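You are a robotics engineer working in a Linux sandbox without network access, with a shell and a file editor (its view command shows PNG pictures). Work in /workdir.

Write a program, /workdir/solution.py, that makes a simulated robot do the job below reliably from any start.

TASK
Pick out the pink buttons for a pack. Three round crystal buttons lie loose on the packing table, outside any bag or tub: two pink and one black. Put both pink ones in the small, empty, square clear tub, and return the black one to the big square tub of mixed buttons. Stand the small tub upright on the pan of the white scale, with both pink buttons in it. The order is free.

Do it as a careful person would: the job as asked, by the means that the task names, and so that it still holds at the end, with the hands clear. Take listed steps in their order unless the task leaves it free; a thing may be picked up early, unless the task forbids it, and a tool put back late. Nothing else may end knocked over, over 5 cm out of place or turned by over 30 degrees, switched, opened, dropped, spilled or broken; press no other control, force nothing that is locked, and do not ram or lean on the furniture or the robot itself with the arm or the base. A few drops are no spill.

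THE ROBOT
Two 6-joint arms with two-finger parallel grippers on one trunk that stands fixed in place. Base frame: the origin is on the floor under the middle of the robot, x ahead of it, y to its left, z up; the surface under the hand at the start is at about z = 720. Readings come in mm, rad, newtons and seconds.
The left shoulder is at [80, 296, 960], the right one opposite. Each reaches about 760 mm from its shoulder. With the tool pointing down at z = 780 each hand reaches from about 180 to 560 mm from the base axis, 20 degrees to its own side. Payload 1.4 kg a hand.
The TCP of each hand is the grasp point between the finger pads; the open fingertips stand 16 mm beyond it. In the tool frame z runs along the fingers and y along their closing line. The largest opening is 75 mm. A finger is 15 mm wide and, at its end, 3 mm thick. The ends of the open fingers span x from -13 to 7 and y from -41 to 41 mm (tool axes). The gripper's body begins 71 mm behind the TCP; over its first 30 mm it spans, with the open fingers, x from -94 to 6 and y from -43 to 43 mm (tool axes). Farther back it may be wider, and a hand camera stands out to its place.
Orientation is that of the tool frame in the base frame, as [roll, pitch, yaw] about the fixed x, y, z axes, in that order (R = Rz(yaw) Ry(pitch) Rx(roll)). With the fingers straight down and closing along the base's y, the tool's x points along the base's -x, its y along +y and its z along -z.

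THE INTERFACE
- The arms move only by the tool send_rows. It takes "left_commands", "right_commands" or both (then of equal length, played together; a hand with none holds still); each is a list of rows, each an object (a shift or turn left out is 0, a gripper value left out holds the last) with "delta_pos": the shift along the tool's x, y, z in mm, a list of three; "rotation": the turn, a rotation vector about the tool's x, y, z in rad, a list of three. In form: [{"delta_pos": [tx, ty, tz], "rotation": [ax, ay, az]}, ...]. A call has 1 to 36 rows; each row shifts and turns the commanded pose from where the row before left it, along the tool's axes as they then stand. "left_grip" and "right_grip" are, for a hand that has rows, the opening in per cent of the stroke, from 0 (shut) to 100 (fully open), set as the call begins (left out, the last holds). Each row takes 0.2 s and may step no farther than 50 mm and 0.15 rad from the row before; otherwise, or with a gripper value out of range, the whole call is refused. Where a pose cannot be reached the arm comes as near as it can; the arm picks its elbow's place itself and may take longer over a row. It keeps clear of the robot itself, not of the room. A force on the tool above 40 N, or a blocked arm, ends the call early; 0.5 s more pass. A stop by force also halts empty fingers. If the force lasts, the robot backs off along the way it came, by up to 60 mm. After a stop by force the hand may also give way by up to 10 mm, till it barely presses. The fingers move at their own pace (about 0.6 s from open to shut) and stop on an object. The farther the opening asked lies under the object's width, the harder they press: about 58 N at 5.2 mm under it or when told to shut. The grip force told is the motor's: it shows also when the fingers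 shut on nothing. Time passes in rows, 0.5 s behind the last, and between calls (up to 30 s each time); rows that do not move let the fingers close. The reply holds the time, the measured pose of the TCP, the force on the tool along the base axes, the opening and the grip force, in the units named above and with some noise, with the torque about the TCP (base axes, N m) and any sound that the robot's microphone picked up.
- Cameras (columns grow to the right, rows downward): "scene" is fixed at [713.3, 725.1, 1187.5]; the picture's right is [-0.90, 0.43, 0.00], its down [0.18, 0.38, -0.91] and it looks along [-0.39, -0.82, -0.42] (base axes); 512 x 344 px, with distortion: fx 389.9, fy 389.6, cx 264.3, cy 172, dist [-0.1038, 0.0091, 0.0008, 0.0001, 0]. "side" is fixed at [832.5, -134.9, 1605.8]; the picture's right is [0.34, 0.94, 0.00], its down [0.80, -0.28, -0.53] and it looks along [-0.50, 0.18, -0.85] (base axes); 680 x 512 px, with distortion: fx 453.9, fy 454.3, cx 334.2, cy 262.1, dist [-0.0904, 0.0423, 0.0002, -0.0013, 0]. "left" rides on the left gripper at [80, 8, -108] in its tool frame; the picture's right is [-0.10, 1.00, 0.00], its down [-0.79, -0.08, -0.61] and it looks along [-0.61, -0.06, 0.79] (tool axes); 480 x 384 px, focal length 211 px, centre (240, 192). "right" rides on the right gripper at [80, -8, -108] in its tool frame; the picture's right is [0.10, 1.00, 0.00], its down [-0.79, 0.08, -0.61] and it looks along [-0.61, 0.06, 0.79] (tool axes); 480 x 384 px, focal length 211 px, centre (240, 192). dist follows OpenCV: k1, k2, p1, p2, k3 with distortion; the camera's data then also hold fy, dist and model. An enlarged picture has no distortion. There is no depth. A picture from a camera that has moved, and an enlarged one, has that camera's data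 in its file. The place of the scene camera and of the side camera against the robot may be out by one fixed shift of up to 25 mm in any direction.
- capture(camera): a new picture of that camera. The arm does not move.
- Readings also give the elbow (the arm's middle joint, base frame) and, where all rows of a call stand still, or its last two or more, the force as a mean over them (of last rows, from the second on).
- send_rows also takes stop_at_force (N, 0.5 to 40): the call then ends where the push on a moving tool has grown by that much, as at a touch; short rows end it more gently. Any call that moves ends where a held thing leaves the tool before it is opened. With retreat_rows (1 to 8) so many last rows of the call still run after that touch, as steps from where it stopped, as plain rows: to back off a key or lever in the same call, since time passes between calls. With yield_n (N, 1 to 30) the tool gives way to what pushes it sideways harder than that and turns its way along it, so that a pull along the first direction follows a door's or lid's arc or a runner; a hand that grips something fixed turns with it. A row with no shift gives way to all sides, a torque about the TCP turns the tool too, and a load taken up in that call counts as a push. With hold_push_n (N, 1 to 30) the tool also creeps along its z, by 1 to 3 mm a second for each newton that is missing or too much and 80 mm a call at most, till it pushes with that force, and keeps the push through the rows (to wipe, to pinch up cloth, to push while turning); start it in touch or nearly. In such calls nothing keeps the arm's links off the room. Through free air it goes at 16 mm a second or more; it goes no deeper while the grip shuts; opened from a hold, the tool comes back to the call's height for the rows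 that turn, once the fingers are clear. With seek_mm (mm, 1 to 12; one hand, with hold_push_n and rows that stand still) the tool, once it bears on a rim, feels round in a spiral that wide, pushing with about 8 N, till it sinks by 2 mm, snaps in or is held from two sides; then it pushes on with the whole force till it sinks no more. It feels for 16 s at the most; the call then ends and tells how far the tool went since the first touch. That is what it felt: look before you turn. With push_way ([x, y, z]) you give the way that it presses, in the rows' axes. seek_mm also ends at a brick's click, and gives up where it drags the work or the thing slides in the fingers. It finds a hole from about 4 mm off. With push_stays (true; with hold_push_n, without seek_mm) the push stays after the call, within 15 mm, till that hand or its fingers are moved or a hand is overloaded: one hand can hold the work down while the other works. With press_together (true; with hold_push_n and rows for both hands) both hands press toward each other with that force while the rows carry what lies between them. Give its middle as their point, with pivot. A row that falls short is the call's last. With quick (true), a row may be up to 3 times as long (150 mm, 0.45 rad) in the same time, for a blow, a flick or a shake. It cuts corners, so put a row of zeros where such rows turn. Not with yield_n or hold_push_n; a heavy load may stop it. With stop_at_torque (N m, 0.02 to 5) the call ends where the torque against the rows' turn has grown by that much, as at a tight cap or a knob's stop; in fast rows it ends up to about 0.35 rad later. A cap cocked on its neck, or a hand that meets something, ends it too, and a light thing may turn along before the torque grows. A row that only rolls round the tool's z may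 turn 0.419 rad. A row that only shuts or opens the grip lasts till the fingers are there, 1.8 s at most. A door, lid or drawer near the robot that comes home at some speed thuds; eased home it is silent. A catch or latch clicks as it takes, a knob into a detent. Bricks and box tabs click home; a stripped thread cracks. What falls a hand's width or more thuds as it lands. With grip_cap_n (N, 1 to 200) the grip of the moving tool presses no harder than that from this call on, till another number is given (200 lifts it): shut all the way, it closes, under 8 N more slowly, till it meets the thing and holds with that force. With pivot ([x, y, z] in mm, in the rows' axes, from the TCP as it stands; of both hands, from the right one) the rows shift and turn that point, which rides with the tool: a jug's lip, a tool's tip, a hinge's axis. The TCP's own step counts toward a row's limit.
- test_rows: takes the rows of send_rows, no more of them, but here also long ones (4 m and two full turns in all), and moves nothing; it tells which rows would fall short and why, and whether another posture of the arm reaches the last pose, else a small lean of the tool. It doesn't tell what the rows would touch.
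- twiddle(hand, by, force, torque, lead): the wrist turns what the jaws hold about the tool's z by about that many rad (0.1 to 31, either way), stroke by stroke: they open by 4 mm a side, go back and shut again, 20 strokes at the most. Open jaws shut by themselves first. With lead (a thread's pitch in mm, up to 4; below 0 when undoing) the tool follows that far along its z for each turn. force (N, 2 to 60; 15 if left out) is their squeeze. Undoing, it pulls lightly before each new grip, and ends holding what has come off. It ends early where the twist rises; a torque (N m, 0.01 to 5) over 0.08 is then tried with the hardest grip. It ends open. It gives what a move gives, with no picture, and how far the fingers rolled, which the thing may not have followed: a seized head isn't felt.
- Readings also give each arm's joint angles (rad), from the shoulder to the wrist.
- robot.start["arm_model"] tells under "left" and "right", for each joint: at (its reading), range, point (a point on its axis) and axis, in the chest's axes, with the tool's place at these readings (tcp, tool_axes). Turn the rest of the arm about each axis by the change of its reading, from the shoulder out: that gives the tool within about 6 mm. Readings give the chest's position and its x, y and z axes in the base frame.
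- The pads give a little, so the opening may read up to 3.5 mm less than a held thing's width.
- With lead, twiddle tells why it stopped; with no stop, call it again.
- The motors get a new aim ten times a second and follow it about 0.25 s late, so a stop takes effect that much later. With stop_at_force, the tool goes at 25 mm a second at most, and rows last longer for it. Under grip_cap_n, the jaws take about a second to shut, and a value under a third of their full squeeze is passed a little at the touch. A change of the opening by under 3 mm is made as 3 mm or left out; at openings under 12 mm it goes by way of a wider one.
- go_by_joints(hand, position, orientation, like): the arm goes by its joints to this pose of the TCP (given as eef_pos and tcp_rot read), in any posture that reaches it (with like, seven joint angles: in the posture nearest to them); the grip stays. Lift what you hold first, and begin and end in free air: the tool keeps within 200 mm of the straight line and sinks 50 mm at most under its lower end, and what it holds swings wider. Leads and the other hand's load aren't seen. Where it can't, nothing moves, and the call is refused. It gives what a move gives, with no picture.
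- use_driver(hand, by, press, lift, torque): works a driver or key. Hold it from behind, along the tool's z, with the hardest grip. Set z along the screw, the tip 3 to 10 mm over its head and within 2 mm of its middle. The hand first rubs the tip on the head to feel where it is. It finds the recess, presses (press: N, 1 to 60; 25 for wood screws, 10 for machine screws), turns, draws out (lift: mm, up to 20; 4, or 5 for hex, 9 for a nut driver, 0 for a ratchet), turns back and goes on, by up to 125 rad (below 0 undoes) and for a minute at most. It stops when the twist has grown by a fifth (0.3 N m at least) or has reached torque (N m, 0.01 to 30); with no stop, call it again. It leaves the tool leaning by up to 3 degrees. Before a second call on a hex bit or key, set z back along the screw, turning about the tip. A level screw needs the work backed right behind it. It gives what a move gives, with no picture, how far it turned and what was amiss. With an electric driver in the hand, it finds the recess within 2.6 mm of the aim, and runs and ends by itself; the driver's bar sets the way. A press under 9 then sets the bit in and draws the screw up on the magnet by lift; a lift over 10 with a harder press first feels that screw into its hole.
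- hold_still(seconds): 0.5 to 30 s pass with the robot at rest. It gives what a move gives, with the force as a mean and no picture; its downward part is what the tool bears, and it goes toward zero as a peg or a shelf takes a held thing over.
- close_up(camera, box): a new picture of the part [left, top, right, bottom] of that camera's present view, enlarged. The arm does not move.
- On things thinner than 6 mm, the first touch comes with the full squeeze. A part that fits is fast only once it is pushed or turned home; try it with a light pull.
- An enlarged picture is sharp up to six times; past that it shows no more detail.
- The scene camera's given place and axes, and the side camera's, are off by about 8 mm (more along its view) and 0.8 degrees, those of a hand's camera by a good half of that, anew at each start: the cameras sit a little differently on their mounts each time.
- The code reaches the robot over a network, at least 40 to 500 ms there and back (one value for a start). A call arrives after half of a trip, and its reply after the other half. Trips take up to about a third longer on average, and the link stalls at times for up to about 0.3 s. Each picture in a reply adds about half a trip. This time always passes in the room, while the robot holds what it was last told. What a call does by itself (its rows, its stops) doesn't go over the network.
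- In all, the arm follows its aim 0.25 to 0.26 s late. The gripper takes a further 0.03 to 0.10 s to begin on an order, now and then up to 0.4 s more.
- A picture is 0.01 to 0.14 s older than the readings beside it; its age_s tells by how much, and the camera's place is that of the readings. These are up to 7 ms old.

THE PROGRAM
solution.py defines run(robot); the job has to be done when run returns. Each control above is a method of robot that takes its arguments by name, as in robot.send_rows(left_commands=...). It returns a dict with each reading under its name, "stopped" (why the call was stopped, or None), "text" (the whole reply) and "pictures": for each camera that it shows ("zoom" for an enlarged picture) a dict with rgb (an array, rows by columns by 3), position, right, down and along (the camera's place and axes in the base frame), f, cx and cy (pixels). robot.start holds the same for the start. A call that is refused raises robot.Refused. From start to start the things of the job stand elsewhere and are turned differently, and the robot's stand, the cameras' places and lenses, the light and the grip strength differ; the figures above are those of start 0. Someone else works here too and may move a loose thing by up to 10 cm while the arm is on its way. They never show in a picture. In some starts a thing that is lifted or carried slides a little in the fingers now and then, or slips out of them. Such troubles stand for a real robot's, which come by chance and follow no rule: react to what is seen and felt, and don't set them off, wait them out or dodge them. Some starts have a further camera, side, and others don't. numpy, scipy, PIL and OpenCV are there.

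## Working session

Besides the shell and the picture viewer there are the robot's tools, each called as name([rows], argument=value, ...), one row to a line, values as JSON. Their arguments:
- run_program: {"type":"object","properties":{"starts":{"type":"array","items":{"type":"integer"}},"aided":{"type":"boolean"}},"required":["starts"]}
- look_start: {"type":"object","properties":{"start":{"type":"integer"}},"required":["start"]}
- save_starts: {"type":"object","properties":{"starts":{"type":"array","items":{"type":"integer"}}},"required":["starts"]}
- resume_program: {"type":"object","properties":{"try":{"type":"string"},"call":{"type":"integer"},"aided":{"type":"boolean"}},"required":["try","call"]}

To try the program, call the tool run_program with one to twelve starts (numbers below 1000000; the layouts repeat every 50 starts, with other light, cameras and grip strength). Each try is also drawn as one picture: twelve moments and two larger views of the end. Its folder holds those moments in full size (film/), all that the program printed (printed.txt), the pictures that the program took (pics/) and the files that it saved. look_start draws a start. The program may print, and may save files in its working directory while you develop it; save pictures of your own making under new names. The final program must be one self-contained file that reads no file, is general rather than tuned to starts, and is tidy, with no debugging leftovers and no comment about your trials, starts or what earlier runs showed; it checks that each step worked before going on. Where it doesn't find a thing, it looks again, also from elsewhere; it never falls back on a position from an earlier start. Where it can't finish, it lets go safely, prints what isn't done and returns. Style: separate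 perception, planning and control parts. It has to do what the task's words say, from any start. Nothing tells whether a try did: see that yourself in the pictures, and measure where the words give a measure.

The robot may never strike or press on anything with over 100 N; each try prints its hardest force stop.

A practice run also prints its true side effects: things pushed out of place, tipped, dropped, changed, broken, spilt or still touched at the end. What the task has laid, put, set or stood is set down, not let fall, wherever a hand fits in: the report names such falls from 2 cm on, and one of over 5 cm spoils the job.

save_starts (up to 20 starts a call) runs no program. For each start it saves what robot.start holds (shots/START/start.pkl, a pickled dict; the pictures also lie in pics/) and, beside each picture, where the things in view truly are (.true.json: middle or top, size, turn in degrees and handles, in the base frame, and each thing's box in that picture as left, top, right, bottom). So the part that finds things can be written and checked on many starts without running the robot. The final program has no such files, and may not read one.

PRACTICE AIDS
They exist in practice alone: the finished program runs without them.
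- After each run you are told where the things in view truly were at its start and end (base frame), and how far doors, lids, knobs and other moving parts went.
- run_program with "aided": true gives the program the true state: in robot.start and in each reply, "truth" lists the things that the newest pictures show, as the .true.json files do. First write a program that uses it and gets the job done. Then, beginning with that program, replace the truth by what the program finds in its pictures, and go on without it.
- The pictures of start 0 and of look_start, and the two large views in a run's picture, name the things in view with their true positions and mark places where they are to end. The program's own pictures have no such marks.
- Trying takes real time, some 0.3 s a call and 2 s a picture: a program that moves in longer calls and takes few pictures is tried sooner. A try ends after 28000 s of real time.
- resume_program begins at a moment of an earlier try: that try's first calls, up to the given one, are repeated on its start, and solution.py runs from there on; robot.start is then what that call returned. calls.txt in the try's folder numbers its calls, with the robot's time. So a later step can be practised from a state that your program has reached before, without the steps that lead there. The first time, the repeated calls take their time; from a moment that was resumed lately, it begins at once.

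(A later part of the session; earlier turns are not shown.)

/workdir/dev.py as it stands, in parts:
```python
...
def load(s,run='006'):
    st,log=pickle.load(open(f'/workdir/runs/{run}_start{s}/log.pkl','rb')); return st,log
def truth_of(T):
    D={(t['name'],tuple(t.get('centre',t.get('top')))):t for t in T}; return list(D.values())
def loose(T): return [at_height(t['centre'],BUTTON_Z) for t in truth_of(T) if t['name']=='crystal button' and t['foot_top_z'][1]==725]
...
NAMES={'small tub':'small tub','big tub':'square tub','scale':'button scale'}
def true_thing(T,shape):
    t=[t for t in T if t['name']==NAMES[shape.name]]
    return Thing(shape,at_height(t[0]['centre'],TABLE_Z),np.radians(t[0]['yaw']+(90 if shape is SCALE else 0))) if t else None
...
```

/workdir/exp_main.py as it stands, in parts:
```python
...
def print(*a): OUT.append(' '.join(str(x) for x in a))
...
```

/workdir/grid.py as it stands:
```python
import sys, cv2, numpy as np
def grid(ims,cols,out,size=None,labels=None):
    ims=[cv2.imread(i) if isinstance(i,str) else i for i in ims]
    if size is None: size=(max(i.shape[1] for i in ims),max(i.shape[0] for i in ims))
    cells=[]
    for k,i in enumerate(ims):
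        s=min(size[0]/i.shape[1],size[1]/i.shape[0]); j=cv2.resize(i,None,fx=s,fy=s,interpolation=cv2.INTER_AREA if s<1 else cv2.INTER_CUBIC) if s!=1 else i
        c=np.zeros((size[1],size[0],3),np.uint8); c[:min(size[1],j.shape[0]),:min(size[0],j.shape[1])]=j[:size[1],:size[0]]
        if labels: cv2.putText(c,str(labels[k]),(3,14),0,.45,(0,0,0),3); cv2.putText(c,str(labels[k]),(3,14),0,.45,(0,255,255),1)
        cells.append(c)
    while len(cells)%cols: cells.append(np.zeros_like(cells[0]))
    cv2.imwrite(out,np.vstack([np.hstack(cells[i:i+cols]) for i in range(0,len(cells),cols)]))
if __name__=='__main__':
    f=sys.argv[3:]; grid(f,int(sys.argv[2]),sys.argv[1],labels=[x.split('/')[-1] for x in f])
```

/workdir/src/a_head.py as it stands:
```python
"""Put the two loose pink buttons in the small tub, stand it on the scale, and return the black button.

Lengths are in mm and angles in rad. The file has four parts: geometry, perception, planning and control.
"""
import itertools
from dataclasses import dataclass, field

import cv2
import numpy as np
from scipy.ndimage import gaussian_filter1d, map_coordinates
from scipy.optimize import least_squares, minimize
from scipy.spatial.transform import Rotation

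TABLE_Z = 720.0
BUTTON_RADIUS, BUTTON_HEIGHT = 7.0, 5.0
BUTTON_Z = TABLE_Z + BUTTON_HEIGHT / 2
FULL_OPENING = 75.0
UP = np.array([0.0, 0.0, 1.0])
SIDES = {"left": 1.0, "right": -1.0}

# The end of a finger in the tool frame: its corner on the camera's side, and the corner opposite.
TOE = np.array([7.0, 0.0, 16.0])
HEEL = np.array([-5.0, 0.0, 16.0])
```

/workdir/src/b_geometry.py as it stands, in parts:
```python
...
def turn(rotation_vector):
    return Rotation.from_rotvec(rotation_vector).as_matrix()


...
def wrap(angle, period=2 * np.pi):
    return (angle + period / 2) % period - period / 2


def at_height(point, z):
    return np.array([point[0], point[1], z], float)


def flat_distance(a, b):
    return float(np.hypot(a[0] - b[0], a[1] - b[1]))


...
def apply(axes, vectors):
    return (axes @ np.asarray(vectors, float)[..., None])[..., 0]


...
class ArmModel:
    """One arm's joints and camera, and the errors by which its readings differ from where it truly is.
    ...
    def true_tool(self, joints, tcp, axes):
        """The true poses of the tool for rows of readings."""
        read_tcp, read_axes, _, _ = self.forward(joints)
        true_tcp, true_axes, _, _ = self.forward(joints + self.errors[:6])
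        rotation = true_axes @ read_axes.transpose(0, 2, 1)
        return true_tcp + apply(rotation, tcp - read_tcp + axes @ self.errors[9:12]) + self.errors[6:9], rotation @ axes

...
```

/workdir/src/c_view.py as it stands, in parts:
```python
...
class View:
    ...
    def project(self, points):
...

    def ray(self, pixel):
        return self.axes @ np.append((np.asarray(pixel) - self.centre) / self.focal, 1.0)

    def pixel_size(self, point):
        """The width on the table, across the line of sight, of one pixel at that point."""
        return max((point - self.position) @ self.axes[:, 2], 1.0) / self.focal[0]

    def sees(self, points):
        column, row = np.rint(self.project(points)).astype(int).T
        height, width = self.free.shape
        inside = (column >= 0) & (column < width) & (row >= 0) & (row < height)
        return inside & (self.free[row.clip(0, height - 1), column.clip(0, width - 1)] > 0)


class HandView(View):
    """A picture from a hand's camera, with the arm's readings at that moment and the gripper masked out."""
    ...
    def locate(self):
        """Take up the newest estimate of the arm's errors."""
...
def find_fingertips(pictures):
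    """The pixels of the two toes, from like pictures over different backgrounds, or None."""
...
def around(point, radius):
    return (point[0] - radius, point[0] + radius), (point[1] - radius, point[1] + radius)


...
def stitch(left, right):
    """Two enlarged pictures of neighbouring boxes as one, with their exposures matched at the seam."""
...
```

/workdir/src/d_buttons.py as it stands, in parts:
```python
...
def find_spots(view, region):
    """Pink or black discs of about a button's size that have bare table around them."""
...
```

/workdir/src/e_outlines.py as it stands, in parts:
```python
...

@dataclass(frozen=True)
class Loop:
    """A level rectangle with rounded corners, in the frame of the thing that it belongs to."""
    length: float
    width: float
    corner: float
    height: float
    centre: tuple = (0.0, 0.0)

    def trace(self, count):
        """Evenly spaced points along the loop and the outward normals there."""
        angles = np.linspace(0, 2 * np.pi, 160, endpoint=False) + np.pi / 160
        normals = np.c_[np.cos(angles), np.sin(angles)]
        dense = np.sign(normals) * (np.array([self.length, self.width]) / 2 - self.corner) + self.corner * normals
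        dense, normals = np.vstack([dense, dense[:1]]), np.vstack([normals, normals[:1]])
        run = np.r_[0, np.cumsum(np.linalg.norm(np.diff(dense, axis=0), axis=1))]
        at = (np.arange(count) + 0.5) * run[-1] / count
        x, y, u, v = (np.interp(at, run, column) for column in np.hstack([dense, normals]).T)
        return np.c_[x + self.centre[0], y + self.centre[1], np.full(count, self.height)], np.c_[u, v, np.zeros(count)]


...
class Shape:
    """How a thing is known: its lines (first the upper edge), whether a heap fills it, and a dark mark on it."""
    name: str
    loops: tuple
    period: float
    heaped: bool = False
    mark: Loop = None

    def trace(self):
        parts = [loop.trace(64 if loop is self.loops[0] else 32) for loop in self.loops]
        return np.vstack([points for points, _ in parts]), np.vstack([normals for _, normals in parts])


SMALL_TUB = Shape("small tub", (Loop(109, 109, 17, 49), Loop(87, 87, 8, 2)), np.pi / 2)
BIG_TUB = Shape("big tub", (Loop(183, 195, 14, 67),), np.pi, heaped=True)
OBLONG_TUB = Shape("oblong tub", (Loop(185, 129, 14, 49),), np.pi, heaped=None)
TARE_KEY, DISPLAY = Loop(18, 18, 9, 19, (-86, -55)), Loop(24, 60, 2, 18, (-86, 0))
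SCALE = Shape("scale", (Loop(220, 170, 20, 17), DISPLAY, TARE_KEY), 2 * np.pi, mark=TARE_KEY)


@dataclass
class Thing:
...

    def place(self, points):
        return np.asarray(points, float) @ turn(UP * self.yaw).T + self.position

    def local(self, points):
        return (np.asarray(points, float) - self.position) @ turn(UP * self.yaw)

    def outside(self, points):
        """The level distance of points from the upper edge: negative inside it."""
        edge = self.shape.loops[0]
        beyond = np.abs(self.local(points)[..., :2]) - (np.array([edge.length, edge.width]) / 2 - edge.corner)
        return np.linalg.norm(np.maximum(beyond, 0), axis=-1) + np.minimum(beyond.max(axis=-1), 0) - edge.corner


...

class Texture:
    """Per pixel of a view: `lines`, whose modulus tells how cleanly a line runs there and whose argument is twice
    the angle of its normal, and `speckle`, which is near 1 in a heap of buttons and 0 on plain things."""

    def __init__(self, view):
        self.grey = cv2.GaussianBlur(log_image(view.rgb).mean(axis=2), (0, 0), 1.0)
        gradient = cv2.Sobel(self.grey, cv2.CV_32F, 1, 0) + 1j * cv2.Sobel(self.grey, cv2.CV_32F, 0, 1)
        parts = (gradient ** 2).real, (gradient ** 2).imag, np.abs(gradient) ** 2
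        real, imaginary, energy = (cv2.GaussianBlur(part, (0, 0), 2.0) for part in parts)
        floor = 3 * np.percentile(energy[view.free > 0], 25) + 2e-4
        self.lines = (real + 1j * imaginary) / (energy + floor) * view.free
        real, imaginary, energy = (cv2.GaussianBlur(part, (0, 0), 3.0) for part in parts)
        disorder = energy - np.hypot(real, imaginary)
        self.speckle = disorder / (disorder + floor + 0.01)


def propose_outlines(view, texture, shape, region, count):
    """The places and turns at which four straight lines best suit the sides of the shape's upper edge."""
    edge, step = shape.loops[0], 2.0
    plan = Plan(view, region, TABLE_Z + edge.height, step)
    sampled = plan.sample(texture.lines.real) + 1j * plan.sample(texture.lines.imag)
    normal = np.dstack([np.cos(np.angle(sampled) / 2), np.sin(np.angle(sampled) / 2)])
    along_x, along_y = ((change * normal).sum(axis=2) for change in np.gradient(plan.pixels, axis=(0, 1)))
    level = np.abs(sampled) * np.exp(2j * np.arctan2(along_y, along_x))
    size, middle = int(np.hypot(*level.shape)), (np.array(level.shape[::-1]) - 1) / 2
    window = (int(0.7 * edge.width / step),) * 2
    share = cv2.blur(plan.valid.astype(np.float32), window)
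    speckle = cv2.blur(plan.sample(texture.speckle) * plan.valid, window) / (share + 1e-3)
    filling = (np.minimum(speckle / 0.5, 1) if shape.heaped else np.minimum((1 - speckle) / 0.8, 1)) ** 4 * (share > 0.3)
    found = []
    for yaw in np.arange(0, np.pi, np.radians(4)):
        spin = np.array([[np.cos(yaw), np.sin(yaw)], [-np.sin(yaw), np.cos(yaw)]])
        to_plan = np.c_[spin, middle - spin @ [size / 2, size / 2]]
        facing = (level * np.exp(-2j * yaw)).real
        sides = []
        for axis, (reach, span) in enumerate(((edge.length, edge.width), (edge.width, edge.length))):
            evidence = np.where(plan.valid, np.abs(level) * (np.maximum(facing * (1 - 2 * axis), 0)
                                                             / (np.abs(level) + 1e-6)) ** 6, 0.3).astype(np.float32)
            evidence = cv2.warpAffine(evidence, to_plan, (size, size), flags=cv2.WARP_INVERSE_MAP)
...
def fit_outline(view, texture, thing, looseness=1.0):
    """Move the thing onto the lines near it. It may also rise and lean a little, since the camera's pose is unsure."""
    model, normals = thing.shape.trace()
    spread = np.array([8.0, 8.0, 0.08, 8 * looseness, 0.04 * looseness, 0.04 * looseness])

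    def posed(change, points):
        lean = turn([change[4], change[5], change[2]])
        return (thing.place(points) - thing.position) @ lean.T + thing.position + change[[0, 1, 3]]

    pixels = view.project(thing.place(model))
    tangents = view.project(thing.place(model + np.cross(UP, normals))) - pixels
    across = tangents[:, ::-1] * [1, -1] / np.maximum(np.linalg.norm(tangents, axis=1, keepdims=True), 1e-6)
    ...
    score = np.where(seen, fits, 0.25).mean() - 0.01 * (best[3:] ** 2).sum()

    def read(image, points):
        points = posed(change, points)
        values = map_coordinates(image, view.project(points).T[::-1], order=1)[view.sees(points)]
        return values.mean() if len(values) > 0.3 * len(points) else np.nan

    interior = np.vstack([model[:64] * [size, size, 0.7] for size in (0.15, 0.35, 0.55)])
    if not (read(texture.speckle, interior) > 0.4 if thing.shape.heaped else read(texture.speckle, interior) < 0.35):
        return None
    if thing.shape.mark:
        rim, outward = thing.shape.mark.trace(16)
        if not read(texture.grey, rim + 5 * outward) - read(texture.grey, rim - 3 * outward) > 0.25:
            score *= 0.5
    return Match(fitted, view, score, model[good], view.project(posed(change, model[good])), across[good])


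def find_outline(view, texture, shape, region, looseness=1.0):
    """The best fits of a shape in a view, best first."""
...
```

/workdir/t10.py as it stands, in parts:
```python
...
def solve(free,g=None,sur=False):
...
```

```bash
cd /workdir && python - <<'EOF'
s=open('src/e_outlines.py').read()
a=s.index('@dataclass\nclass Thing'); b=s.index('    def place')
s=s[:a]+'''@dataclass(eq=False)
class Thing:
    """A shape standing on the table."""
    shape: Shape
    position: np.ndarray
    yaw: float = 0.0

'''+s[b:]
a=s.index('@dataclass\nclass Match'); b=s.index('class Texture')
s=s[:a]+'''@dataclass(eq=False)
class Match:
    """A thing fitted to a view: points of the thing, and the pixel and normal of the line that each lies on."""
    thing: Thing
    view: View
    score: float
    points: np.ndarray
    pixels: np.ndarray
    normals: np.ndarray


'''+s[b:]
s=s.replace('''    filling = (np.minimum(speckle / 0.5, 1) if shape.heaped else np.minimum((1 - speckle) / 0.8, 1)) ** 4 * (share > 0.3)
''','''    filling = np.minimum(np.interp(speckle, *shape.filling), share > 0.3).astype(np.float32)
''')
s=s.replace('''    """How a thing is known: its lines (first the upper edge), whether a heap fills it, and a dark mark on it."""''','''    """How a thing is known: its lines (first the upper edge), how speckled it is inside, and a dark mark on it."""''')
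s=s.replace("    heaped: bool = False\n","    filling: tuple = PLAIN\n").replace("heaped=True","HEAPED").replace("heaped=None","MIXED")
s=s.replace('''@dataclass(frozen=True)
class Shape''','''# How well an amount of speckle suits a thing's inside, as the points of a curve.
PLAIN, HEAPED, MIXED = ((0.2, 0.5), (1, 0)), ((0.25, 0.5), (0, 1)), ((0.0, 0.1), (0, 1))


@dataclass(frozen=True)
class Shape''')
s=s.replace('''    if not (read(texture.speckle, interior) > 0.4 if thing.shape.heaped else read(texture.speckle, interior) < 0.35):''','''    if not np.interp(read(texture.speckle, interior), *thing.shape.filling) > 0.5:''')
s=s.replace('''2 * np.pi, mark=TARE_KEY)
''','''2 * np.pi, mark=TARE_KEY)
PINK, BLACK = (Shape(f"{colour} button", (Loop(14, 14, 7, BUTTON_HEIGHT),), 0.0) for colour in ("pink", "black"))
''')
open('src/e_outlines.py','w').write(s)
EOF
cat > src/f_world.py <<'EOF'
# ---- What is known of the table ----------------------------------------------------------------------

def spot_match(spot, thing=None):
    thing = thing or Thing(PINK if spot.colour == "pink" else BLACK, at_height(spot.position, TABLE_Z))
    return Match(thing, spot.view, 1.0, np.tile([0, 0, BUTTON_HEIGHT / 2], (2, 1)), np.tile(spot.pixel, (2, 1)), np.eye(2))


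def groups_of(matches, radius, threshold):
    """The matches sorted into groups that show one thing each, best supported first."""
    def alike(a, b):
        turned = wrap(a.yaw - b.yaw, a.shape.period if a.shape.mark else np.pi / 2)
        return a.shape is b.shape and flat_distance(a.position, b.position) < radius and abs(turned) < 0.25

    groups, left = [], sorted(matches, key=lambda match: -match.score)
    while left:
        group = max(([match for match in left if alike(seed.thing, match.thing)] for seed in left),
                    key=lambda members: sum(match.score - threshold for match in members))
        groups.append(group)
        left = [match for match in left if match not in group]
    return groups


class World:
    """Where the things stand, worked out together with the errors of the arms from everything seen and felt."""

    def __init__(self, models):
        self.models = models
        self.things = {}
        self.buttons = []
        self.matches = []
        self.fingertips = {}
        self.touches = {side: [] for side in models}

    def add_fingertips(self, view, pixels):
        toes = TOE + np.outer([-1, 1], [0, view.opening / 2 + 1.25, 0]) - [0, 0, 0.5]
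        self.fingertips[view.model.side] = toes, (pixels - view.centre) / view.focal

    def adjust(self):
        """Least squares over the things' places and the arms' errors, with little weight on what disagrees."""
        things = list(dict.fromkeys(match.thing for match in self.matches))
        models = list(self.models.values())
        parts = [self._residuals(model, things) for model in models]
        spread = np.concatenate([model.ERROR_SPREAD for model in models] + [[100.0, 100.0, 1.0]] * len(things))
        places = np.array([(*thing.position[:2], thing.yaw) for thing in things]).ravel()
        state = np.concatenate([model.errors for model in models] + [places])
        prior = np.concatenate([np.zeros(len(state) - len(places)), places])
        group = np.concatenate([labels + 1000 * index for index, (_, labels) in enumerate(parts)])

        def residuals(values):
            *errors, where = np.split(values, len(ArmModel.ERROR_SPREAD) * np.arange(1, len(models) + 1))
            for model, own in zip(models, errors):
                model.errors = own
            return np.concatenate([function(where.reshape(-1, 3)) for function, _ in parts])

        for tolerance in (12, 6, 3, 2, 2):
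            error = residuals(state)
            weight = (1 + np.bincount(group, error ** 2)[group] / tolerance ** 2) ** -0.5
            slopes = np.array([(residuals(state + 1e-3 * change) - error) * 1e3 * weight for change in np.diag(spread)])
            pull = slopes @ (error * weight) + (state - prior) / spread
            state = state - spread * np.linalg.solve(slopes @ slopes.T + np.eye(len(state)), pull)
        residuals(state)
        for thing, (x, y, yaw) in zip(things, state[len(state) - len(places):].reshape(-1, 3)):
            thing.position, thing.yaw = np.array([x, y, thing.position[2]]), yaw

    def _residuals(self, model, things):
        """One arm's misfits, in units of their noise, as a function of the things' places; and their groups."""
        matches = [match for match in self.matches if match.view.model is model]
        touches = self.touches[model.side]
        toes, toe_rays = self.fingertips.get(model.side, (np.zeros((0, 3)), np.zeros((0, 2))))
        if not matches:
            return lambda places: np.zeros(0), np.zeros(0, int)
        readings = [np.array(column) for column in zip(*[match.view.reading for match in matches], *touches)]
        counts = np.array([len(match.points) for match in matches])
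        owner = np.repeat(np.arange(len(matches)), counts)
        which = np.array([things.index(match.thing) for match in matches])[owner]
        height = np.array([match.thing.position[2] for match in matches])[owner]
        points, normals = (np.vstack([getattr(match, name) for match in matches]) for name in ("points", "normals"))
        rays = np.vstack([(match.pixels - match.view.centre) / match.view.focal for match in matches])
        distance = np.array([np.linalg.norm(match.view.position - match.thing.position) for match in matches])
        weight = (distance / (0.3 + 0.005 * distance) * np.sqrt(np.minimum(6 / counts, 1)))[owner]

        def function(places):
            tcp, tool = model.true_tool(*readings)
            lens, camera = model.camera(tcp[:len(matches)], tool[:len(matches)])
            placed = apply(turn(np.outer(places[:, 2], UP))[which], points) + np.c_[places[which, :2], height]
            seen = apply(camera.transpose(0, 2, 1)[owner], placed - lens[owner])
            mount, mount_axes = model.camera(np.zeros(3), np.eye(3))
            tips = (toes - mount) @ mount_axes
            return np.concatenate([((seen[:, :2] / seen[:, 2:] - rays) * normals).sum(axis=1) * weight,
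                                   (tcp + tool @ TOE)[len(matches):, 2] - TABLE_Z,
                                   (tips[:, :2] / tips[:, 2:] - toe_rays).ravel() * 700])

        return function, np.r_[owner, len(matches) + np.arange(len(touches) + toe_rays.size)]

    def is_loose(self, spot):
        """Whether the spot lies on the bare table, not on the scale or in or behind a filled tub."""
        sight = spot.view.position - spot.position
        line = spot.position + np.outer(np.linspace(0, 35, 6) / sight[2], sight)
        return all(thing.outside(line if shape is BIG_TUB else line[:1]).min() > (-12 if shape is SMALL_TUB else -3)
                   for shape, thing in self.things.items())

    def take_survey(self, views):
        """Find the things afresh in views that cover the table."""
        textures = [Texture(view) for view in views]
        self.things = {}
        for shape in (BIG_TUB, SCALE, SMALL_TUB, OBLONG_TUB):
            found = [match for view, texture in zip(views, textures)
                     for match in find_outline(view, texture, shape, WORK_AREA)[:2] if match.score > 0.5
                     and all(other.outside(match.thing.position) > 20 for other in self.things.values())]
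            for group in groups_of(found, 65, 0.5)[:1]:
                if sum(match.score - 0.5 for match in group) > 0.12:
                    self.things[shape] = thing = group[0].thing
                    for match in group:
                        self._attach(match, thing)
        self.adjust()
        self.matches = [match for match in self.matches if match.view not in views]
        for view, texture in zip(views, textures):
            view.locate()
            for thing in self.things.values():
                match = fit_outline(view, texture, thing, 0.5)
                if match and match.score > 0.5:
                    self._attach(match, thing)
        self.adjust()
        spots = []
        for view in views:
            view.locate()
            spots += [spot_match(spot) for spot in find_spots(view, WORK_AREA) if self.is_loose(spot)]
        groups = groups_of(spots, 25, 0.0)
        self.groups = groups
        self.buttons = []
        for shape, count in ((PINK, 2), (BLACK, 1)):
            for group in [group for group in groups if group[0].thing.shape is shape][:count]:
                self.buttons.append(group[0].thing)
                for match in group:
                    self._attach(match, self.buttons[-1])
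        self.adjust()

    def _attach(self, match, thing):
        """Count the match as a sight of this thing, whichever way round its symmetry let it be fitted."""
        quarters = round((match.thing.yaw - thing.yaw) / (np.pi / 2))
        match.points = match.points @ turn(UP * quarters * np.pi / 2).T
        if quarters % 2:
            edge = thing.shape.loops[0]
            match.points = match.points * [edge.length / edge.width, edge.width / edge.length, 1]
        match.thing = thing
        self.matches.append(match)


EOF
sed -i 's/^SIDES = .*/&\nWORK_AREA = ((110.0, 860.0), (-480.0, 700.0))/' src/a_head.py
cat >> dev.py <<'EOF'
S7=[1,2,5,7,11,14,22,23,29,33,36,38]
def surveyed(s,run='007'):
    st,log=load(s,run); M={h:ArmModel(st,h) for h in SIDES}; W=World(M); V=[]
    for h in SIDES:
        Z=[l for l in log if l[0]==h and len(l[3])==3]; px=find_fingertips([l[3][2] for l in Z])
        if px is not None: W.add_fingertips(HandView(Z[0][3][2],M[h],Z[0][1],Z[0][2]),px)
        else: print('no tips',s,h)
    V=[HandView(stitch(*l[3][:2]),M[l[0]],l[1],l[2]) for l in log]
    T=truth_of(st['truth']+sum([l[4] for l in log],[]))
    return W,V,T
EOF
cat > t12.py <<'EOF'
from dev import *
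import time
from multiprocessing import Pool
NAMES['oblong tub']='oblong tub'
def one(s):
    cv2.setNumThreads(1)
    W,V,T=surveyed(s); t=time.time(); W.take_survey(V); o=f'{s:2d} {time.time()-t:.0f}s'
    for sh in(SMALL_TUB,BIG_TUB,SCALE,OBLONG_TUB):
        tt=true_thing(T,sh); th=W.things.get(sh)
        if th is None: o+=' | none'; continue
        sc=[m.score for m in W.matches if m.thing is th]
        o+=f' | {(th.position-tt.position)[:2].round()} {np.degrees(wrap(th.yaw-tt.yaw,sh.period)):.0f} n{len(sc)} {max(sc+[0]):.2f}' if tt else f' | ? {th.position[:2].round()}'
    B=loose(T)
    for g in W.groups:
        b=g[0].thing; d=min([b.position-x for x in B],key=lambda d:np.hypot(*d[:2]))[:2]
        o+=f' {b.shape.name[0]}{len(g)}{d.round() if np.hypot(*d)<25 else "!"+str(b.position[:2].round())}'
    pickle.dump({h:m.errors for h,m in W.models.items()},open(f'v/err{s}.pkl','wb'))
    return o
np.set_printoptions(formatter={'float':lambda x:'%.0f'%x})
with Pool(2) as p:
    for o in p.imap(one,[int(a) for a in sys.argv[1:]] or S7): print(o)
EOF
python t12.py
```

```text
 1 38s | [-21 0] 0 n3 0.87 | [-18 0] 1 n6 0.78 | [-15 2] 1 n5 0.89 | ? [379 -399] b5[-16 5] p4[-19 1] p4[-16 2]
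 2 38s | [-20 -3] -0 n4 0.90 | [-47 -4] -2 n2 0.66 | [-14 -4] 0 n3 0.91 | ? [570 -424] p7[-15 -4] b5[-14 1] p2[-16 -1]
 5 34s | [-5 0] 1 n5 0.90 | [-5 5] 0 n4 0.85 | [3 2] 0 n4 0.82 | ? [380 -403] p7[3 2] b5[-4 2] p3[-5 1]
 7 36s | [-6 1] -0 n7 0.76 | [-7 -1] -0 n5 0.80 | [-6 1] -0 n2 0.87 | none b8[-4 -0] p5[-6 1] p5[-5 -3]
11 34s | [-1 3] 2 n6 0.82 | [-4 6] 1 n7 0.84 | [1 8] 0 n4 0.71 | none p5[-9 0] b4[-9 3] p3[1 3]
14 33s | [-19 -2] 1 n4 0.92 | [-15 -5] -1 n4 0.81 | [-15 -6] -1 n2 0.80 | [-12 -4] -0 n2 0.67 p6[-16 -3] p6[-12 -4] b6[-13 -5]
22 35s | [-13 4] -0 n7 0.79 | [-16 3] 0 n2 0.76 | [-21 3] -1 n2 0.71 | ? [202 -58] b6[-15 -1] p6[-18 -3] p5[-11 2]
23 35s | [-14 5] -0 n6 0.83 | [-15 7] 1 n6 0.89 | [-10 5] 1 n5 0.84 | [-199 -996] 90 n0 0.00 p7[-13 5] p2[-13 6] b2[-14 6]
29 34s | [1 -7] 0 n3 0.82 | [-1 -8] -1 n5 0.82 | [-3 -9] -1 n2 0.84 | ? [517 -439] p6[-3 -7] p6[1 -8] b3[2 -8]
33 33s | [-12 -1] 0 n3 0.84 | [-10 -1] -0 n5 0.85 | [-12 -2] -1 n4 0.82 | ? [324 -397] p4[-14 -1] p4[-8 -0] b4[-7 -0]
36 34s | [-3 -2] 1 n6 0.82 | [-5 -5] 1 n4 0.74 | [-3 -4] 0 n6 0.85 | ? [369 -428] p7[-4 -3] p4[-2 -3] b3[-8 -5]
38 35s | [0 0] 1 n5 0.89 | [-0 1] 1 n6 0.81 | [1 1] -0 n6 0.86 | ? [376 -402] p6[-0 1] b5[1 2] p2[2 2]
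```

```bash
cd /workdir && python - <<'EOF'
s=open('src/e_outlines.py').read()
s=s.replace('''OBLONG_TUB = Shape("oblong tub", (Loop(185, 129, 14, 49),), np.pi, MIXED)\n''','')
s=s.replace('PLAIN, HEAPED, MIXED = ((0.2, 0.5), (1, 0)), ((0.25, 0.5), (0, 1)), ((0.0, 0.1), (0, 1))','PLAIN, HEAPED = ((0.2, 0.5), (1, 0)), ((0.25, 0.5), (0, 1))')
s=s.replace("    edge, step = shape.loops[0], 2.0\n","    edge = shape.loops[0]\n    step = 1.0 + edge.width / 100\n")
s=s.replace("for yaw in np.arange(0, np.pi, np.radians(4)):","for yaw in np.arange(0, min(shape.period, np.pi), np.radians(4)):")
open('src/e_outlines.py','w').write(s)
s=open('src/f_world.py').read()
s=s.replace(', OBLONG_TUB)',')'); open('src/f_world.py','w').write(s)
EOF
sed -i 's/(-480.0, 700.0)/(-480.0, 540.0)/' src/a_head.py; sed -i 's/,OBLONG_TUB)/)/' t12.py
cat > t13.py <<'EOF'
from dev import *
from grid import grid
W,V,T=surveyed(int(sys.argv[1])); sh=eval(sys.argv[2]); ims=[];lab=[]
for v in V:
    M=find_outline(v,Texture(v),sh,WORK_AREA); im=v.rgb[...,::-1].copy()
    for m,c in zip(M[:2],((0,0,255),(255,0,0))):
        for p in m.pixels: cv2.circle(im,(int(p[0]),int(p[1])),2,c,-1)
    ims.append(im); lab.append(' '.join(f'{m.score:.2f}{m.thing.position[:2].round()}' for m in M[:3]))
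grid(ims,2,'v/a.png',size=(720,288),labels=lab)
EOF
python t13.py 2 BIG_TUB
```

```text
(no output)
```

View /workdir/v/a.png

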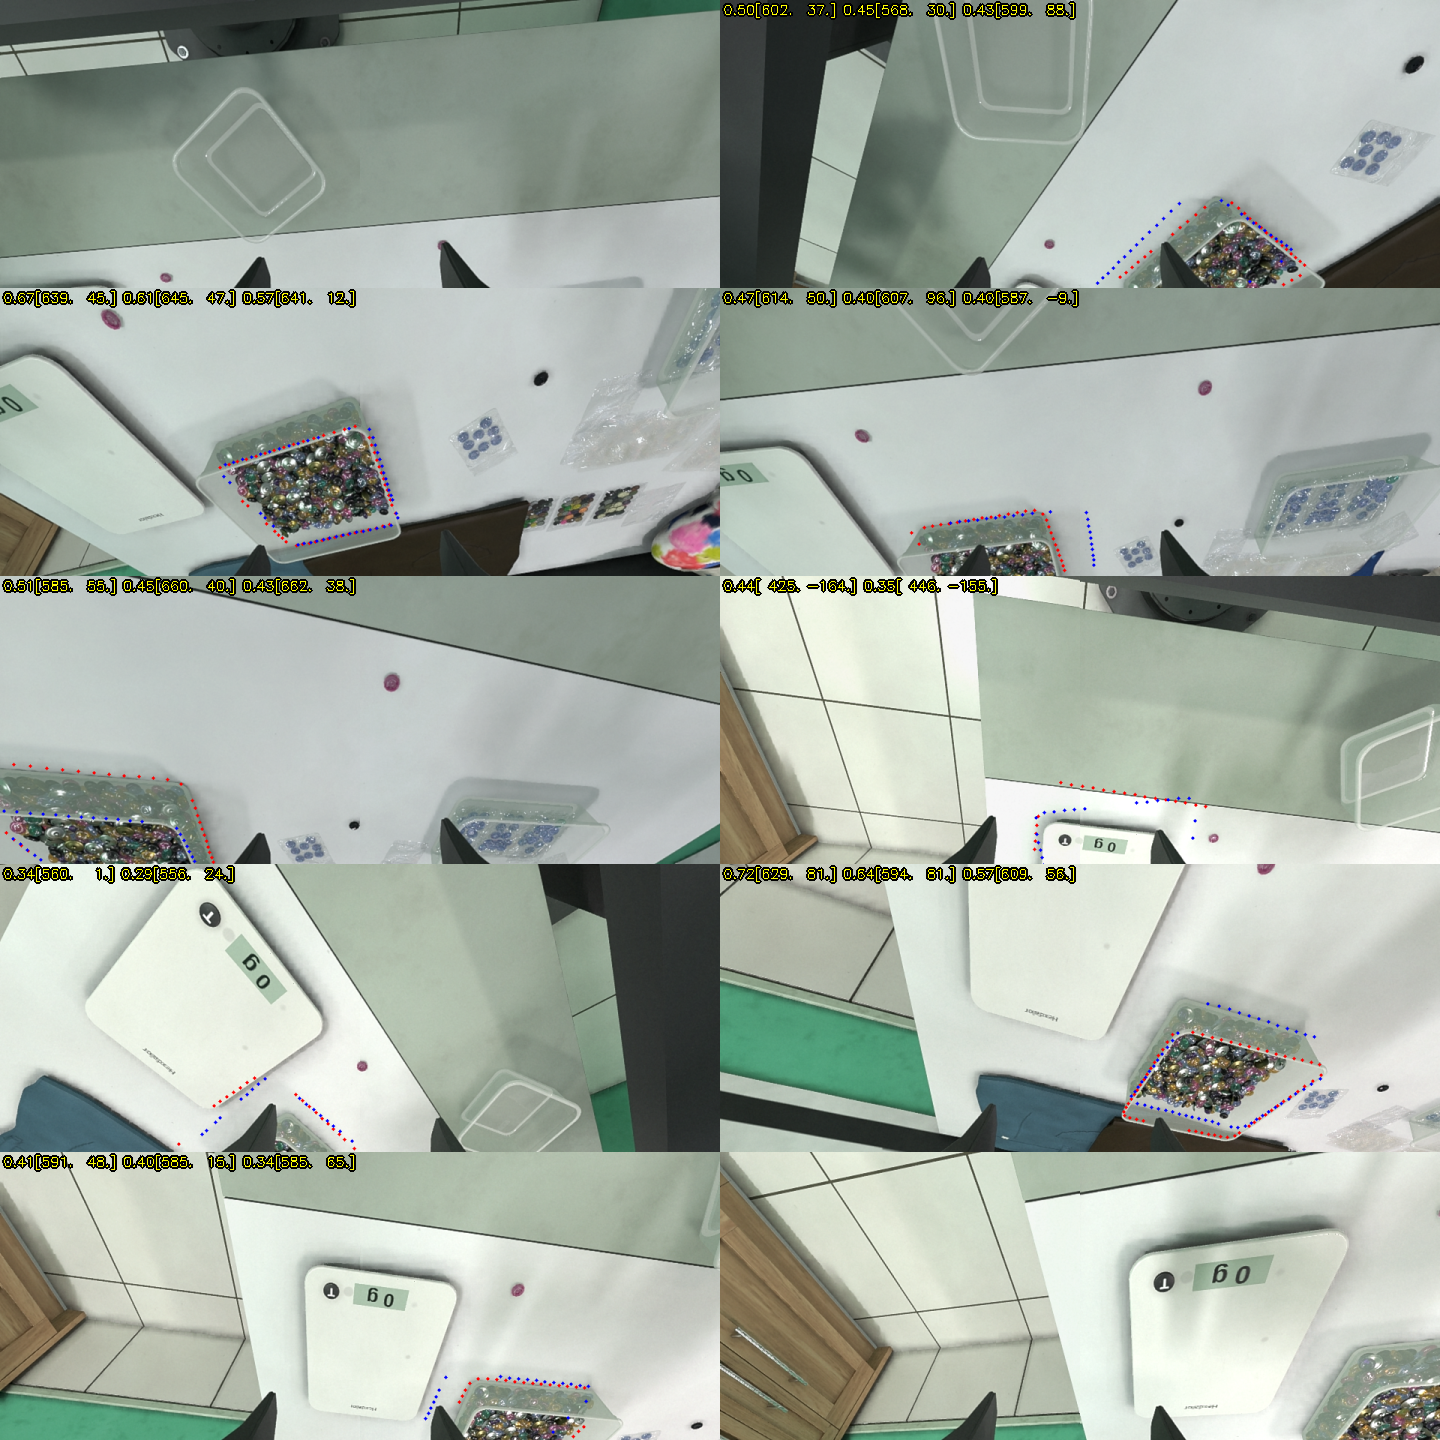

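```bash
cd /workdir && cat > t14.py <<'EOF'
from dev import *
from grid import grid
# average rectified profile across the camera-facing walls of the big tub
acc=[];ims=[]
for s in [1,5,7,11,23,33,38]:
    W,V,T=surveyed(s); W.take_survey(V); th=W.things[BIG_TUB]
    for m in W.matches:
        if m.thing is th and m.score>.78:
            v=m.view; v.locate(); tx=Texture(v); out=[]
            for ins in np.arange(0,30,1.):
                P,N=Loop(183-2*ins,195-2*ins,14,1).trace(100); X=th.place(P); n=N@turn(UP*th.yaw).T
                k=(((v.position-X)*n).sum(1)>100)&v.sees(X)&(np.abs(N).max(1)>.99)
                out.append(np.abs(map_coordinates(cv2.Laplacian(cv2.GaussianBlur(tx.grey,(0,0),1),cv2.CV_32F)*0+tx.grey,v.project(X[k]).T[::-1],order=1)).mean() if k.sum()>5 else np.nan)
            acc.append(np.array(out)-out[0])
            if len(ims)<6:
                x,y=np.meshgrid(np.arange(-130,130,.6),np.arange(-130,130,.6),indexing='ij'); px=v.project(th.place(np.dstack([x,y,x*0+1]))).astype(np.float32)
                im=cv2.remap(v.rgb,px,None,cv2.INTER_LINEAR)[...,::-1].copy()
                for p in Loop(183,195,14,1).trace(64)[0]: cv2.circle(im,(int((p[1]+130)/.6),int((p[0]+130)/.6)),1,(0,0,255),-1)
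                ims.append(im)
np.set_printoptions(precision=2); print(np.nanmean(acc,0)); grid(ims,3,'v/a.png')
EOF
python t14.py
```

```text
[ 0.   -0.02 -0.03 -0.05 -0.08 -0.1  -0.14 -0.17 -0.22 -0.25 -0.24 -0.21 -0.19 -0.19 -0.21 -0.24 -0.27 -0.29 -0.32 -0.34 -0.36 -0.37 -0.37 -0.38 -0.38 -0.39 -0.4  -0.4  -0.4  -0.4 ]
```

View /workdir/v/a.png

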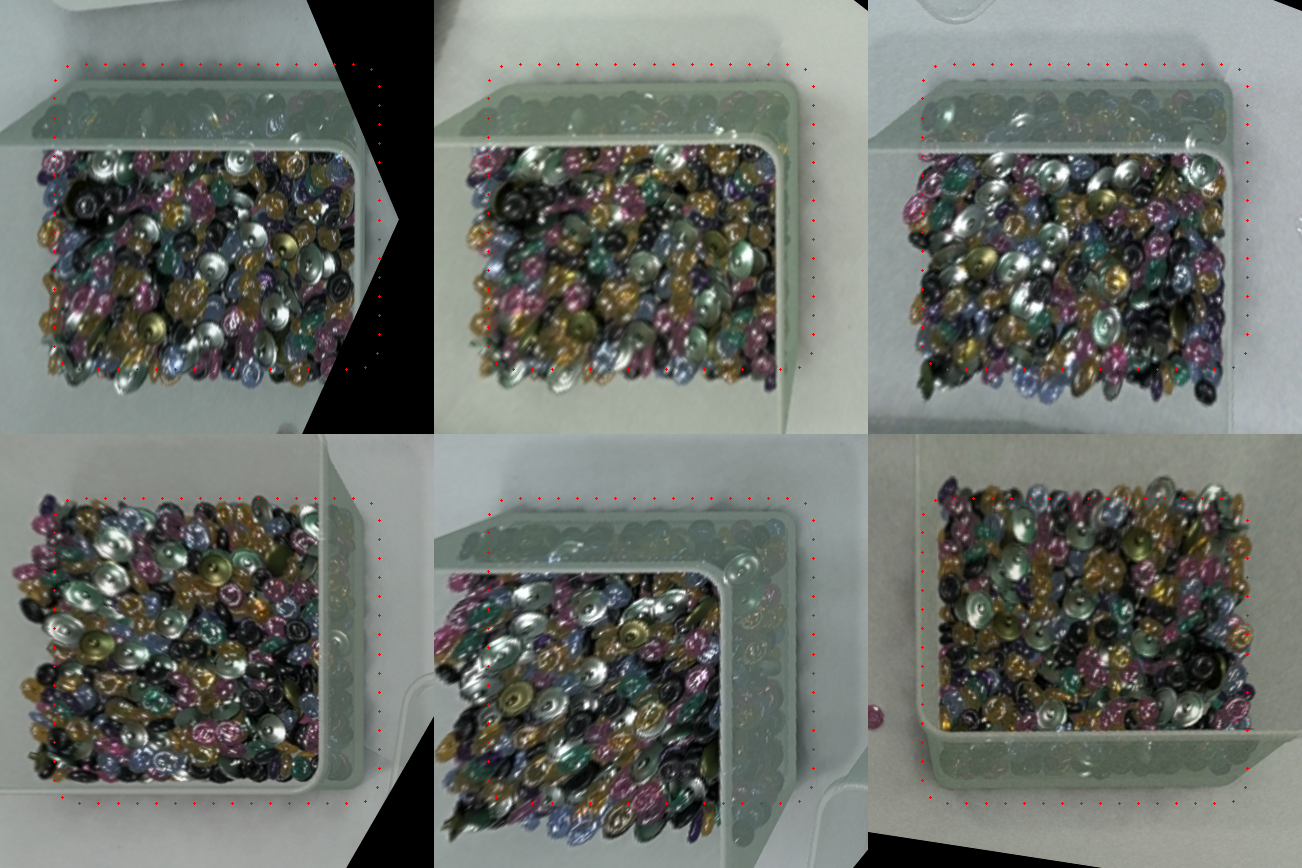

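```bash
cd /workdir && python - <<'EOF'
s=open('src/e_outlines.py').read()
s=s.replace('''    centre: tuple = (0.0, 0.0)

    def trace(self, count):''','''    centre: tuple = (0.0, 0.0)
    near_side_only: bool = False

    def trace(self, count):''')
s=s.replace('''    def trace(self):
        parts = [loop.trace(64 if loop is self.loops[0] else 32) for loop in self.loops]
        return np.vstack([points for points, _ in parts]), np.vstack([normals for _, normals in parts])
''','''    def trace(self, eye=(0.0, 0.0, 0.0)):
        """The points and normals of the lines that show to an eye at that place in the thing's frame."""
        parts = []
        for loop in self.loops:
            points, normals = loop.trace(64 if loop.length > 100 else 32)
            shows = (((eye - points) * normals).sum(axis=1) > 70) | (not loop.near_side_only)
            parts.append((points[shows], normals[shows]))
        return tuple(map(np.vstack, zip(*parts)))
''')
s=s.replace('(Loop(183, 195, 14, 67),)','(Loop(183, 195, 14, 67), Loop(165, 177, 8, 1, near_side_only=True))')
s=s.replace("model, normals = thing.shape.trace()","model, normals = thing.shape.trace(thing.local(view.position))")
s=s.replace("spread = np.array([8.0, 8.0, 0.08, 8 * looseness, 0.04 * looseness, 0.04 * looseness])","spread = np.array([8.0, 8.0, 0.08, 8.0, 0.04, 0.04]) * looseness")
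open('src/e_outlines.py','w').write(s)

s=open('src/f_world.py').read()
a=s.index('    def take_survey'); b=s.index('    def _attach')
s=s[:a]+'''    def take_survey(self, views):
        """Find all things afresh in views that cover the table: roughly first, then with the arms' errors known."""
        textures = {view: Texture(view) for view in views}
        spots = [spot for view in views for spot in find_spots(view, WORK_AREA)]
        earlier, self.things = list(self.matches), {}
        for shape in (SCALE, SMALL_TUB, BIG_TUB):
            found = [match for view in views for match in find_outline(view, textures[view], shape, WORK_AREA)[:2]
                     if match.score > 0.5 and self.is_vacant(match.thing)]
            for group in groups_of(found, 65, 0.5)[:1]:
                self.things[shape] = self._adopt([match for match in group if match.score > group[0].score - 0.15])
        self._choose_buttons([spot for spot in spots if self.is_loose(spot, 30)], 60)
        self.adjust()
        for view in views:
            view.locate()
        self.matches, rough, self.things = earlier, self.things, {}
        for shape, thing in rough.items():
            guesses = [match.thing for view in views if view.sees(thing.position[None])
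                       for match in find_outline(view, textures[view], shape, around(thing.position, 220), 0.6)[:1]]
            fits = [[match for match in (fit_outline(view, textures[view], guess, 0.4) for view in views)
                     if match and match.score > 0.55] for guess in guesses + [thing]]
            best = max(fits, key=lambda group: sum(match.score - 0.55 for match in group))
            if sum(match.score - 0.55 for match in best) > 0.08:
                self.things[shape] = self._adopt(best)
        for spot in spots:
            spot.position = spot.view.point_at(spot.pixel, BUTTON_Z)
        self._choose_buttons([spot for spot in spots if self.is_loose(spot)], 20)
        self.adjust()

    def is_vacant(self, thing):
        return all(other.outside(thing.position) > 20 for other in self.things.values() if other.shape is not thing.shape)

    def _choose_buttons(self, spots, radius):
        groups = groups_of([spot_match(spot) for spot in spots], radius, 0.0)
        self.groups = groups
        self.buttons = [self._adopt(group) for shape, count in ((PINK, 2), (BLACK, 1))
                        for group in [group for group in groups if group[0].thing.shape is shape][:count]]

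    def _adopt(self, matches):
        thing = max(matches, key=lambda match: match.score).thing
        for match in matches:
            self._attach(match, thing)
        return thing

'''+s[b:]
a=s.index('    def is_loose'); b=s.index('    def take_survey')
s=s[:a]+'''    def is_loose(self, spot, margin=0.0):
        """Whether the spot lies on the bare table: not on the scale, in a tub or behind the heap."""
        sight = spot.view.position - spot.position
        line = spot.position + np.outer(np.linspace(0, 30, 6) / sight[2], sight)
        return all(thing.outside(line if shape is BIG_TUB else line[:1]).min() > margin - (0 if shape is SCALE else 10)
                   for shape, thing in self.things.items())

'''+s[b:]
s=s.replace('''            edge = thing.shape.loops[0]
            match.points = match.points * [edge.length / edge.width, edge.width / edge.length, 1]''','''            edge = thing.shape.loops[0]
            match.points = match.points * [edge.length / edge.width, edge.width / edge.length, 1]''')
open('src/f_world.py','w').write(s)
s=open('src/c_view.py').read()
s=s.replace('''    def ray(self, pixel):
        return self.axes @ np.append((np.asarray(pixel) - self.centre) / self.focal, 1.0)
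''','''    def point_at(self, pixel, z):
        ray = self.axes @ np.append((np.asarray(pixel) - self.centre) / self.focal, 1.0)
        return self.position + ray * (z - self.position[2]) / ray[2]
''')
open('src/c_view.py','w').write(s)
EOF
python t12.py
```

```text
 1 24s | [-20 -1] 1 n3 0.86 | [-17 0] 1 n6 0.79 | [-14 1] 1 n5 0.90 b6[-15 4] p5[-16 2] p4[-19 -0]
 2 23s | [-17 -8] 1 n2 0.90 | [-2 -3] 90 n3 0.65 | [-10 4] -0 n3 0.90 p4[-9 -12] b3[-10 -3] p3[-10 8] p2[-3 -6] b2![581 380]
 5 23s | [-4 3] 1 n5 0.89 | [-4 8] 1 n6 0.84 | [3 7] 1 n5 0.81 p7[4 5] b5[-4 5] p3[-5 3]
 7 23s | [-4 1] -0 n5 0.76 | [-6 -1] -0 n5 0.79 | [-5 1] -1 n2 0.87 b8[-3 -0] p5[-5 1] p5[-3 -3]
11 21s | [-4 3] 2 n6 0.81 | [-6 5] 1 n6 0.81 | [-3 9] 0 n4 0.78 p5[-13 -1] b4[-13 2] p3[-3 4]
14 19s | [-19 -2] -0 n4 0.91 | [-15 -5] -1 n4 0.82 | [-16 -6] -1 n2 0.83 p6[-16 -3] p6[-11 -3] b6[-12 -4]
22 23s | [-6 4] -1 n7 0.80 | [-9 3] 0 n3 0.76 | [-4 5] 0 n5 0.89 b6[-6 1] p6[-8 -0] p5[-5 4]
23 24s | [-13 5] -1 n5 0.83 | [-13 7] 1 n6 0.86 | [-9 5] 0 n5 0.83 p7[-12 5] p2[-13 6] b2[-13 6]
29 22s | [2 -5] -1 n2 0.83 | [-0 -7] -1 n5 0.81 | [-3 -7] -0 n2 0.79 p6[-2 -6] p4[2 -6] b3[2 -6] p2[21 13]
33 22s | [-12 -1] 1 n3 0.85 | [-11 -1] -0 n5 0.83 | [-13 -1] -1 n3 0.89 p4[-15 0] p4[-8 -0] b4[-8 -0]
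36 25s | [-4 -2] 1 n5 0.82 | [-5 -5] -0 n4 0.73 | [-5 -4] 0 n6 0.83 p6[-4 -3] p4[-2 -4] b3[-8 -6]
38 26s | [-1 0] 0 n4 0.90 | [-0 -0] 0 n6 0.82 | [0 1] -0 n6 0.87 p6[-1 1] b5[1 1] p3[2 1]
```

```bash
cd /workdir && cat > t15.py <<'EOF'
from dev import *
W,V,T=surveyed(int(sys.argv[1])); B=loose(T)
old=World.adjust
def adj(self):
    old(self); print('--')
    for h,m in self.models.items(): print(h,m.errors/m.ERROR_SPREAD)
    for i,v in enumerate(V):
        v.locate(); o=''
        for m in self.matches:
            if m.view is v:
                e=((v.project(m.thing.place(m.points))-m.pixels)*m.normals).sum(1)*v.pixel_size(m.thing.position); o+=f' {m.thing.shape.name[:5]}({m.score:.2f}) {np.sqrt((e**2).mean()):.1f}'
        print(i,o)
World.adjust=adj
W.take_survey(V)
EOF
python t15.py 2
```

```text
--
left [ 0.6 -1.6  0.6  1.   0.8  0.7 -0.2 -0.2  0.5  2.1 -0.8 -0.4 -1.   0.5  1.8 -0.   0.3 -0.3]
right [-0.1 -0.2  0.2  0.4  0.1 -0.2  0.3  0.2 -0.   1.7 -0.8 -0.3  0.2  0.5 -0.8  0.6 -0.1  0.2]
0  small(0.87) 0.7
1  small(0.74) 0.6 big t(0.53) 1.1 black(1.00) 0.6
2  big t(0.67) 4.9 big t(0.62) 5.8 black(1.00) 1.1
3  pink (1.00) 1.2
4  big t(0.59) 6.3 big t(0.55) 6.2 pink (1.00) 0.8 black(1.00) 5.6
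5  pink (1.00) 0.2
6  scale(0.87) 0.8 pink (1.00) 0.6
7  big t(0.66) 2.5 big t(0.60) 25.2
8  scale(0.75) 1.4 pink (1.00) 0.4
9 
--
left [ 0.6 -0.2  0.8  1.2  0.6  0.7 -0.1 -0.4  0.3  1.3 -0.4 -0.9 -1.1  0.4  1.8  0.2  0.4 -0.3]
right [ 0.4 -0.4  0.6  0.6  0.4 -0.2  0.1  0.4  0.2  1.6 -0.6 -1.   0.3  0.5 -0.7  0.1  0.1  0.2]
0  small(0.90) 0.9 pink (1.00) 1.6
1  small(0.75) 0.6 pink (1.00) 1.5 black(1.00) 0.3
2  big t(0.65) 5.4 pink (1.00) 0.4 black(1.00) 0.8
3  pink (1.00) 1.3
4  big t(0.57) 0.9 black(1.00) 2.6
5  pink (1.00) 0.7
6  scale(0.90) 0.7 pink (1.00) 0.2
7  big t(0.65) 1.0
8  scale(0.87) 0.7 pink (1.00) 0.3
9  scale(0.59) 0.6
```

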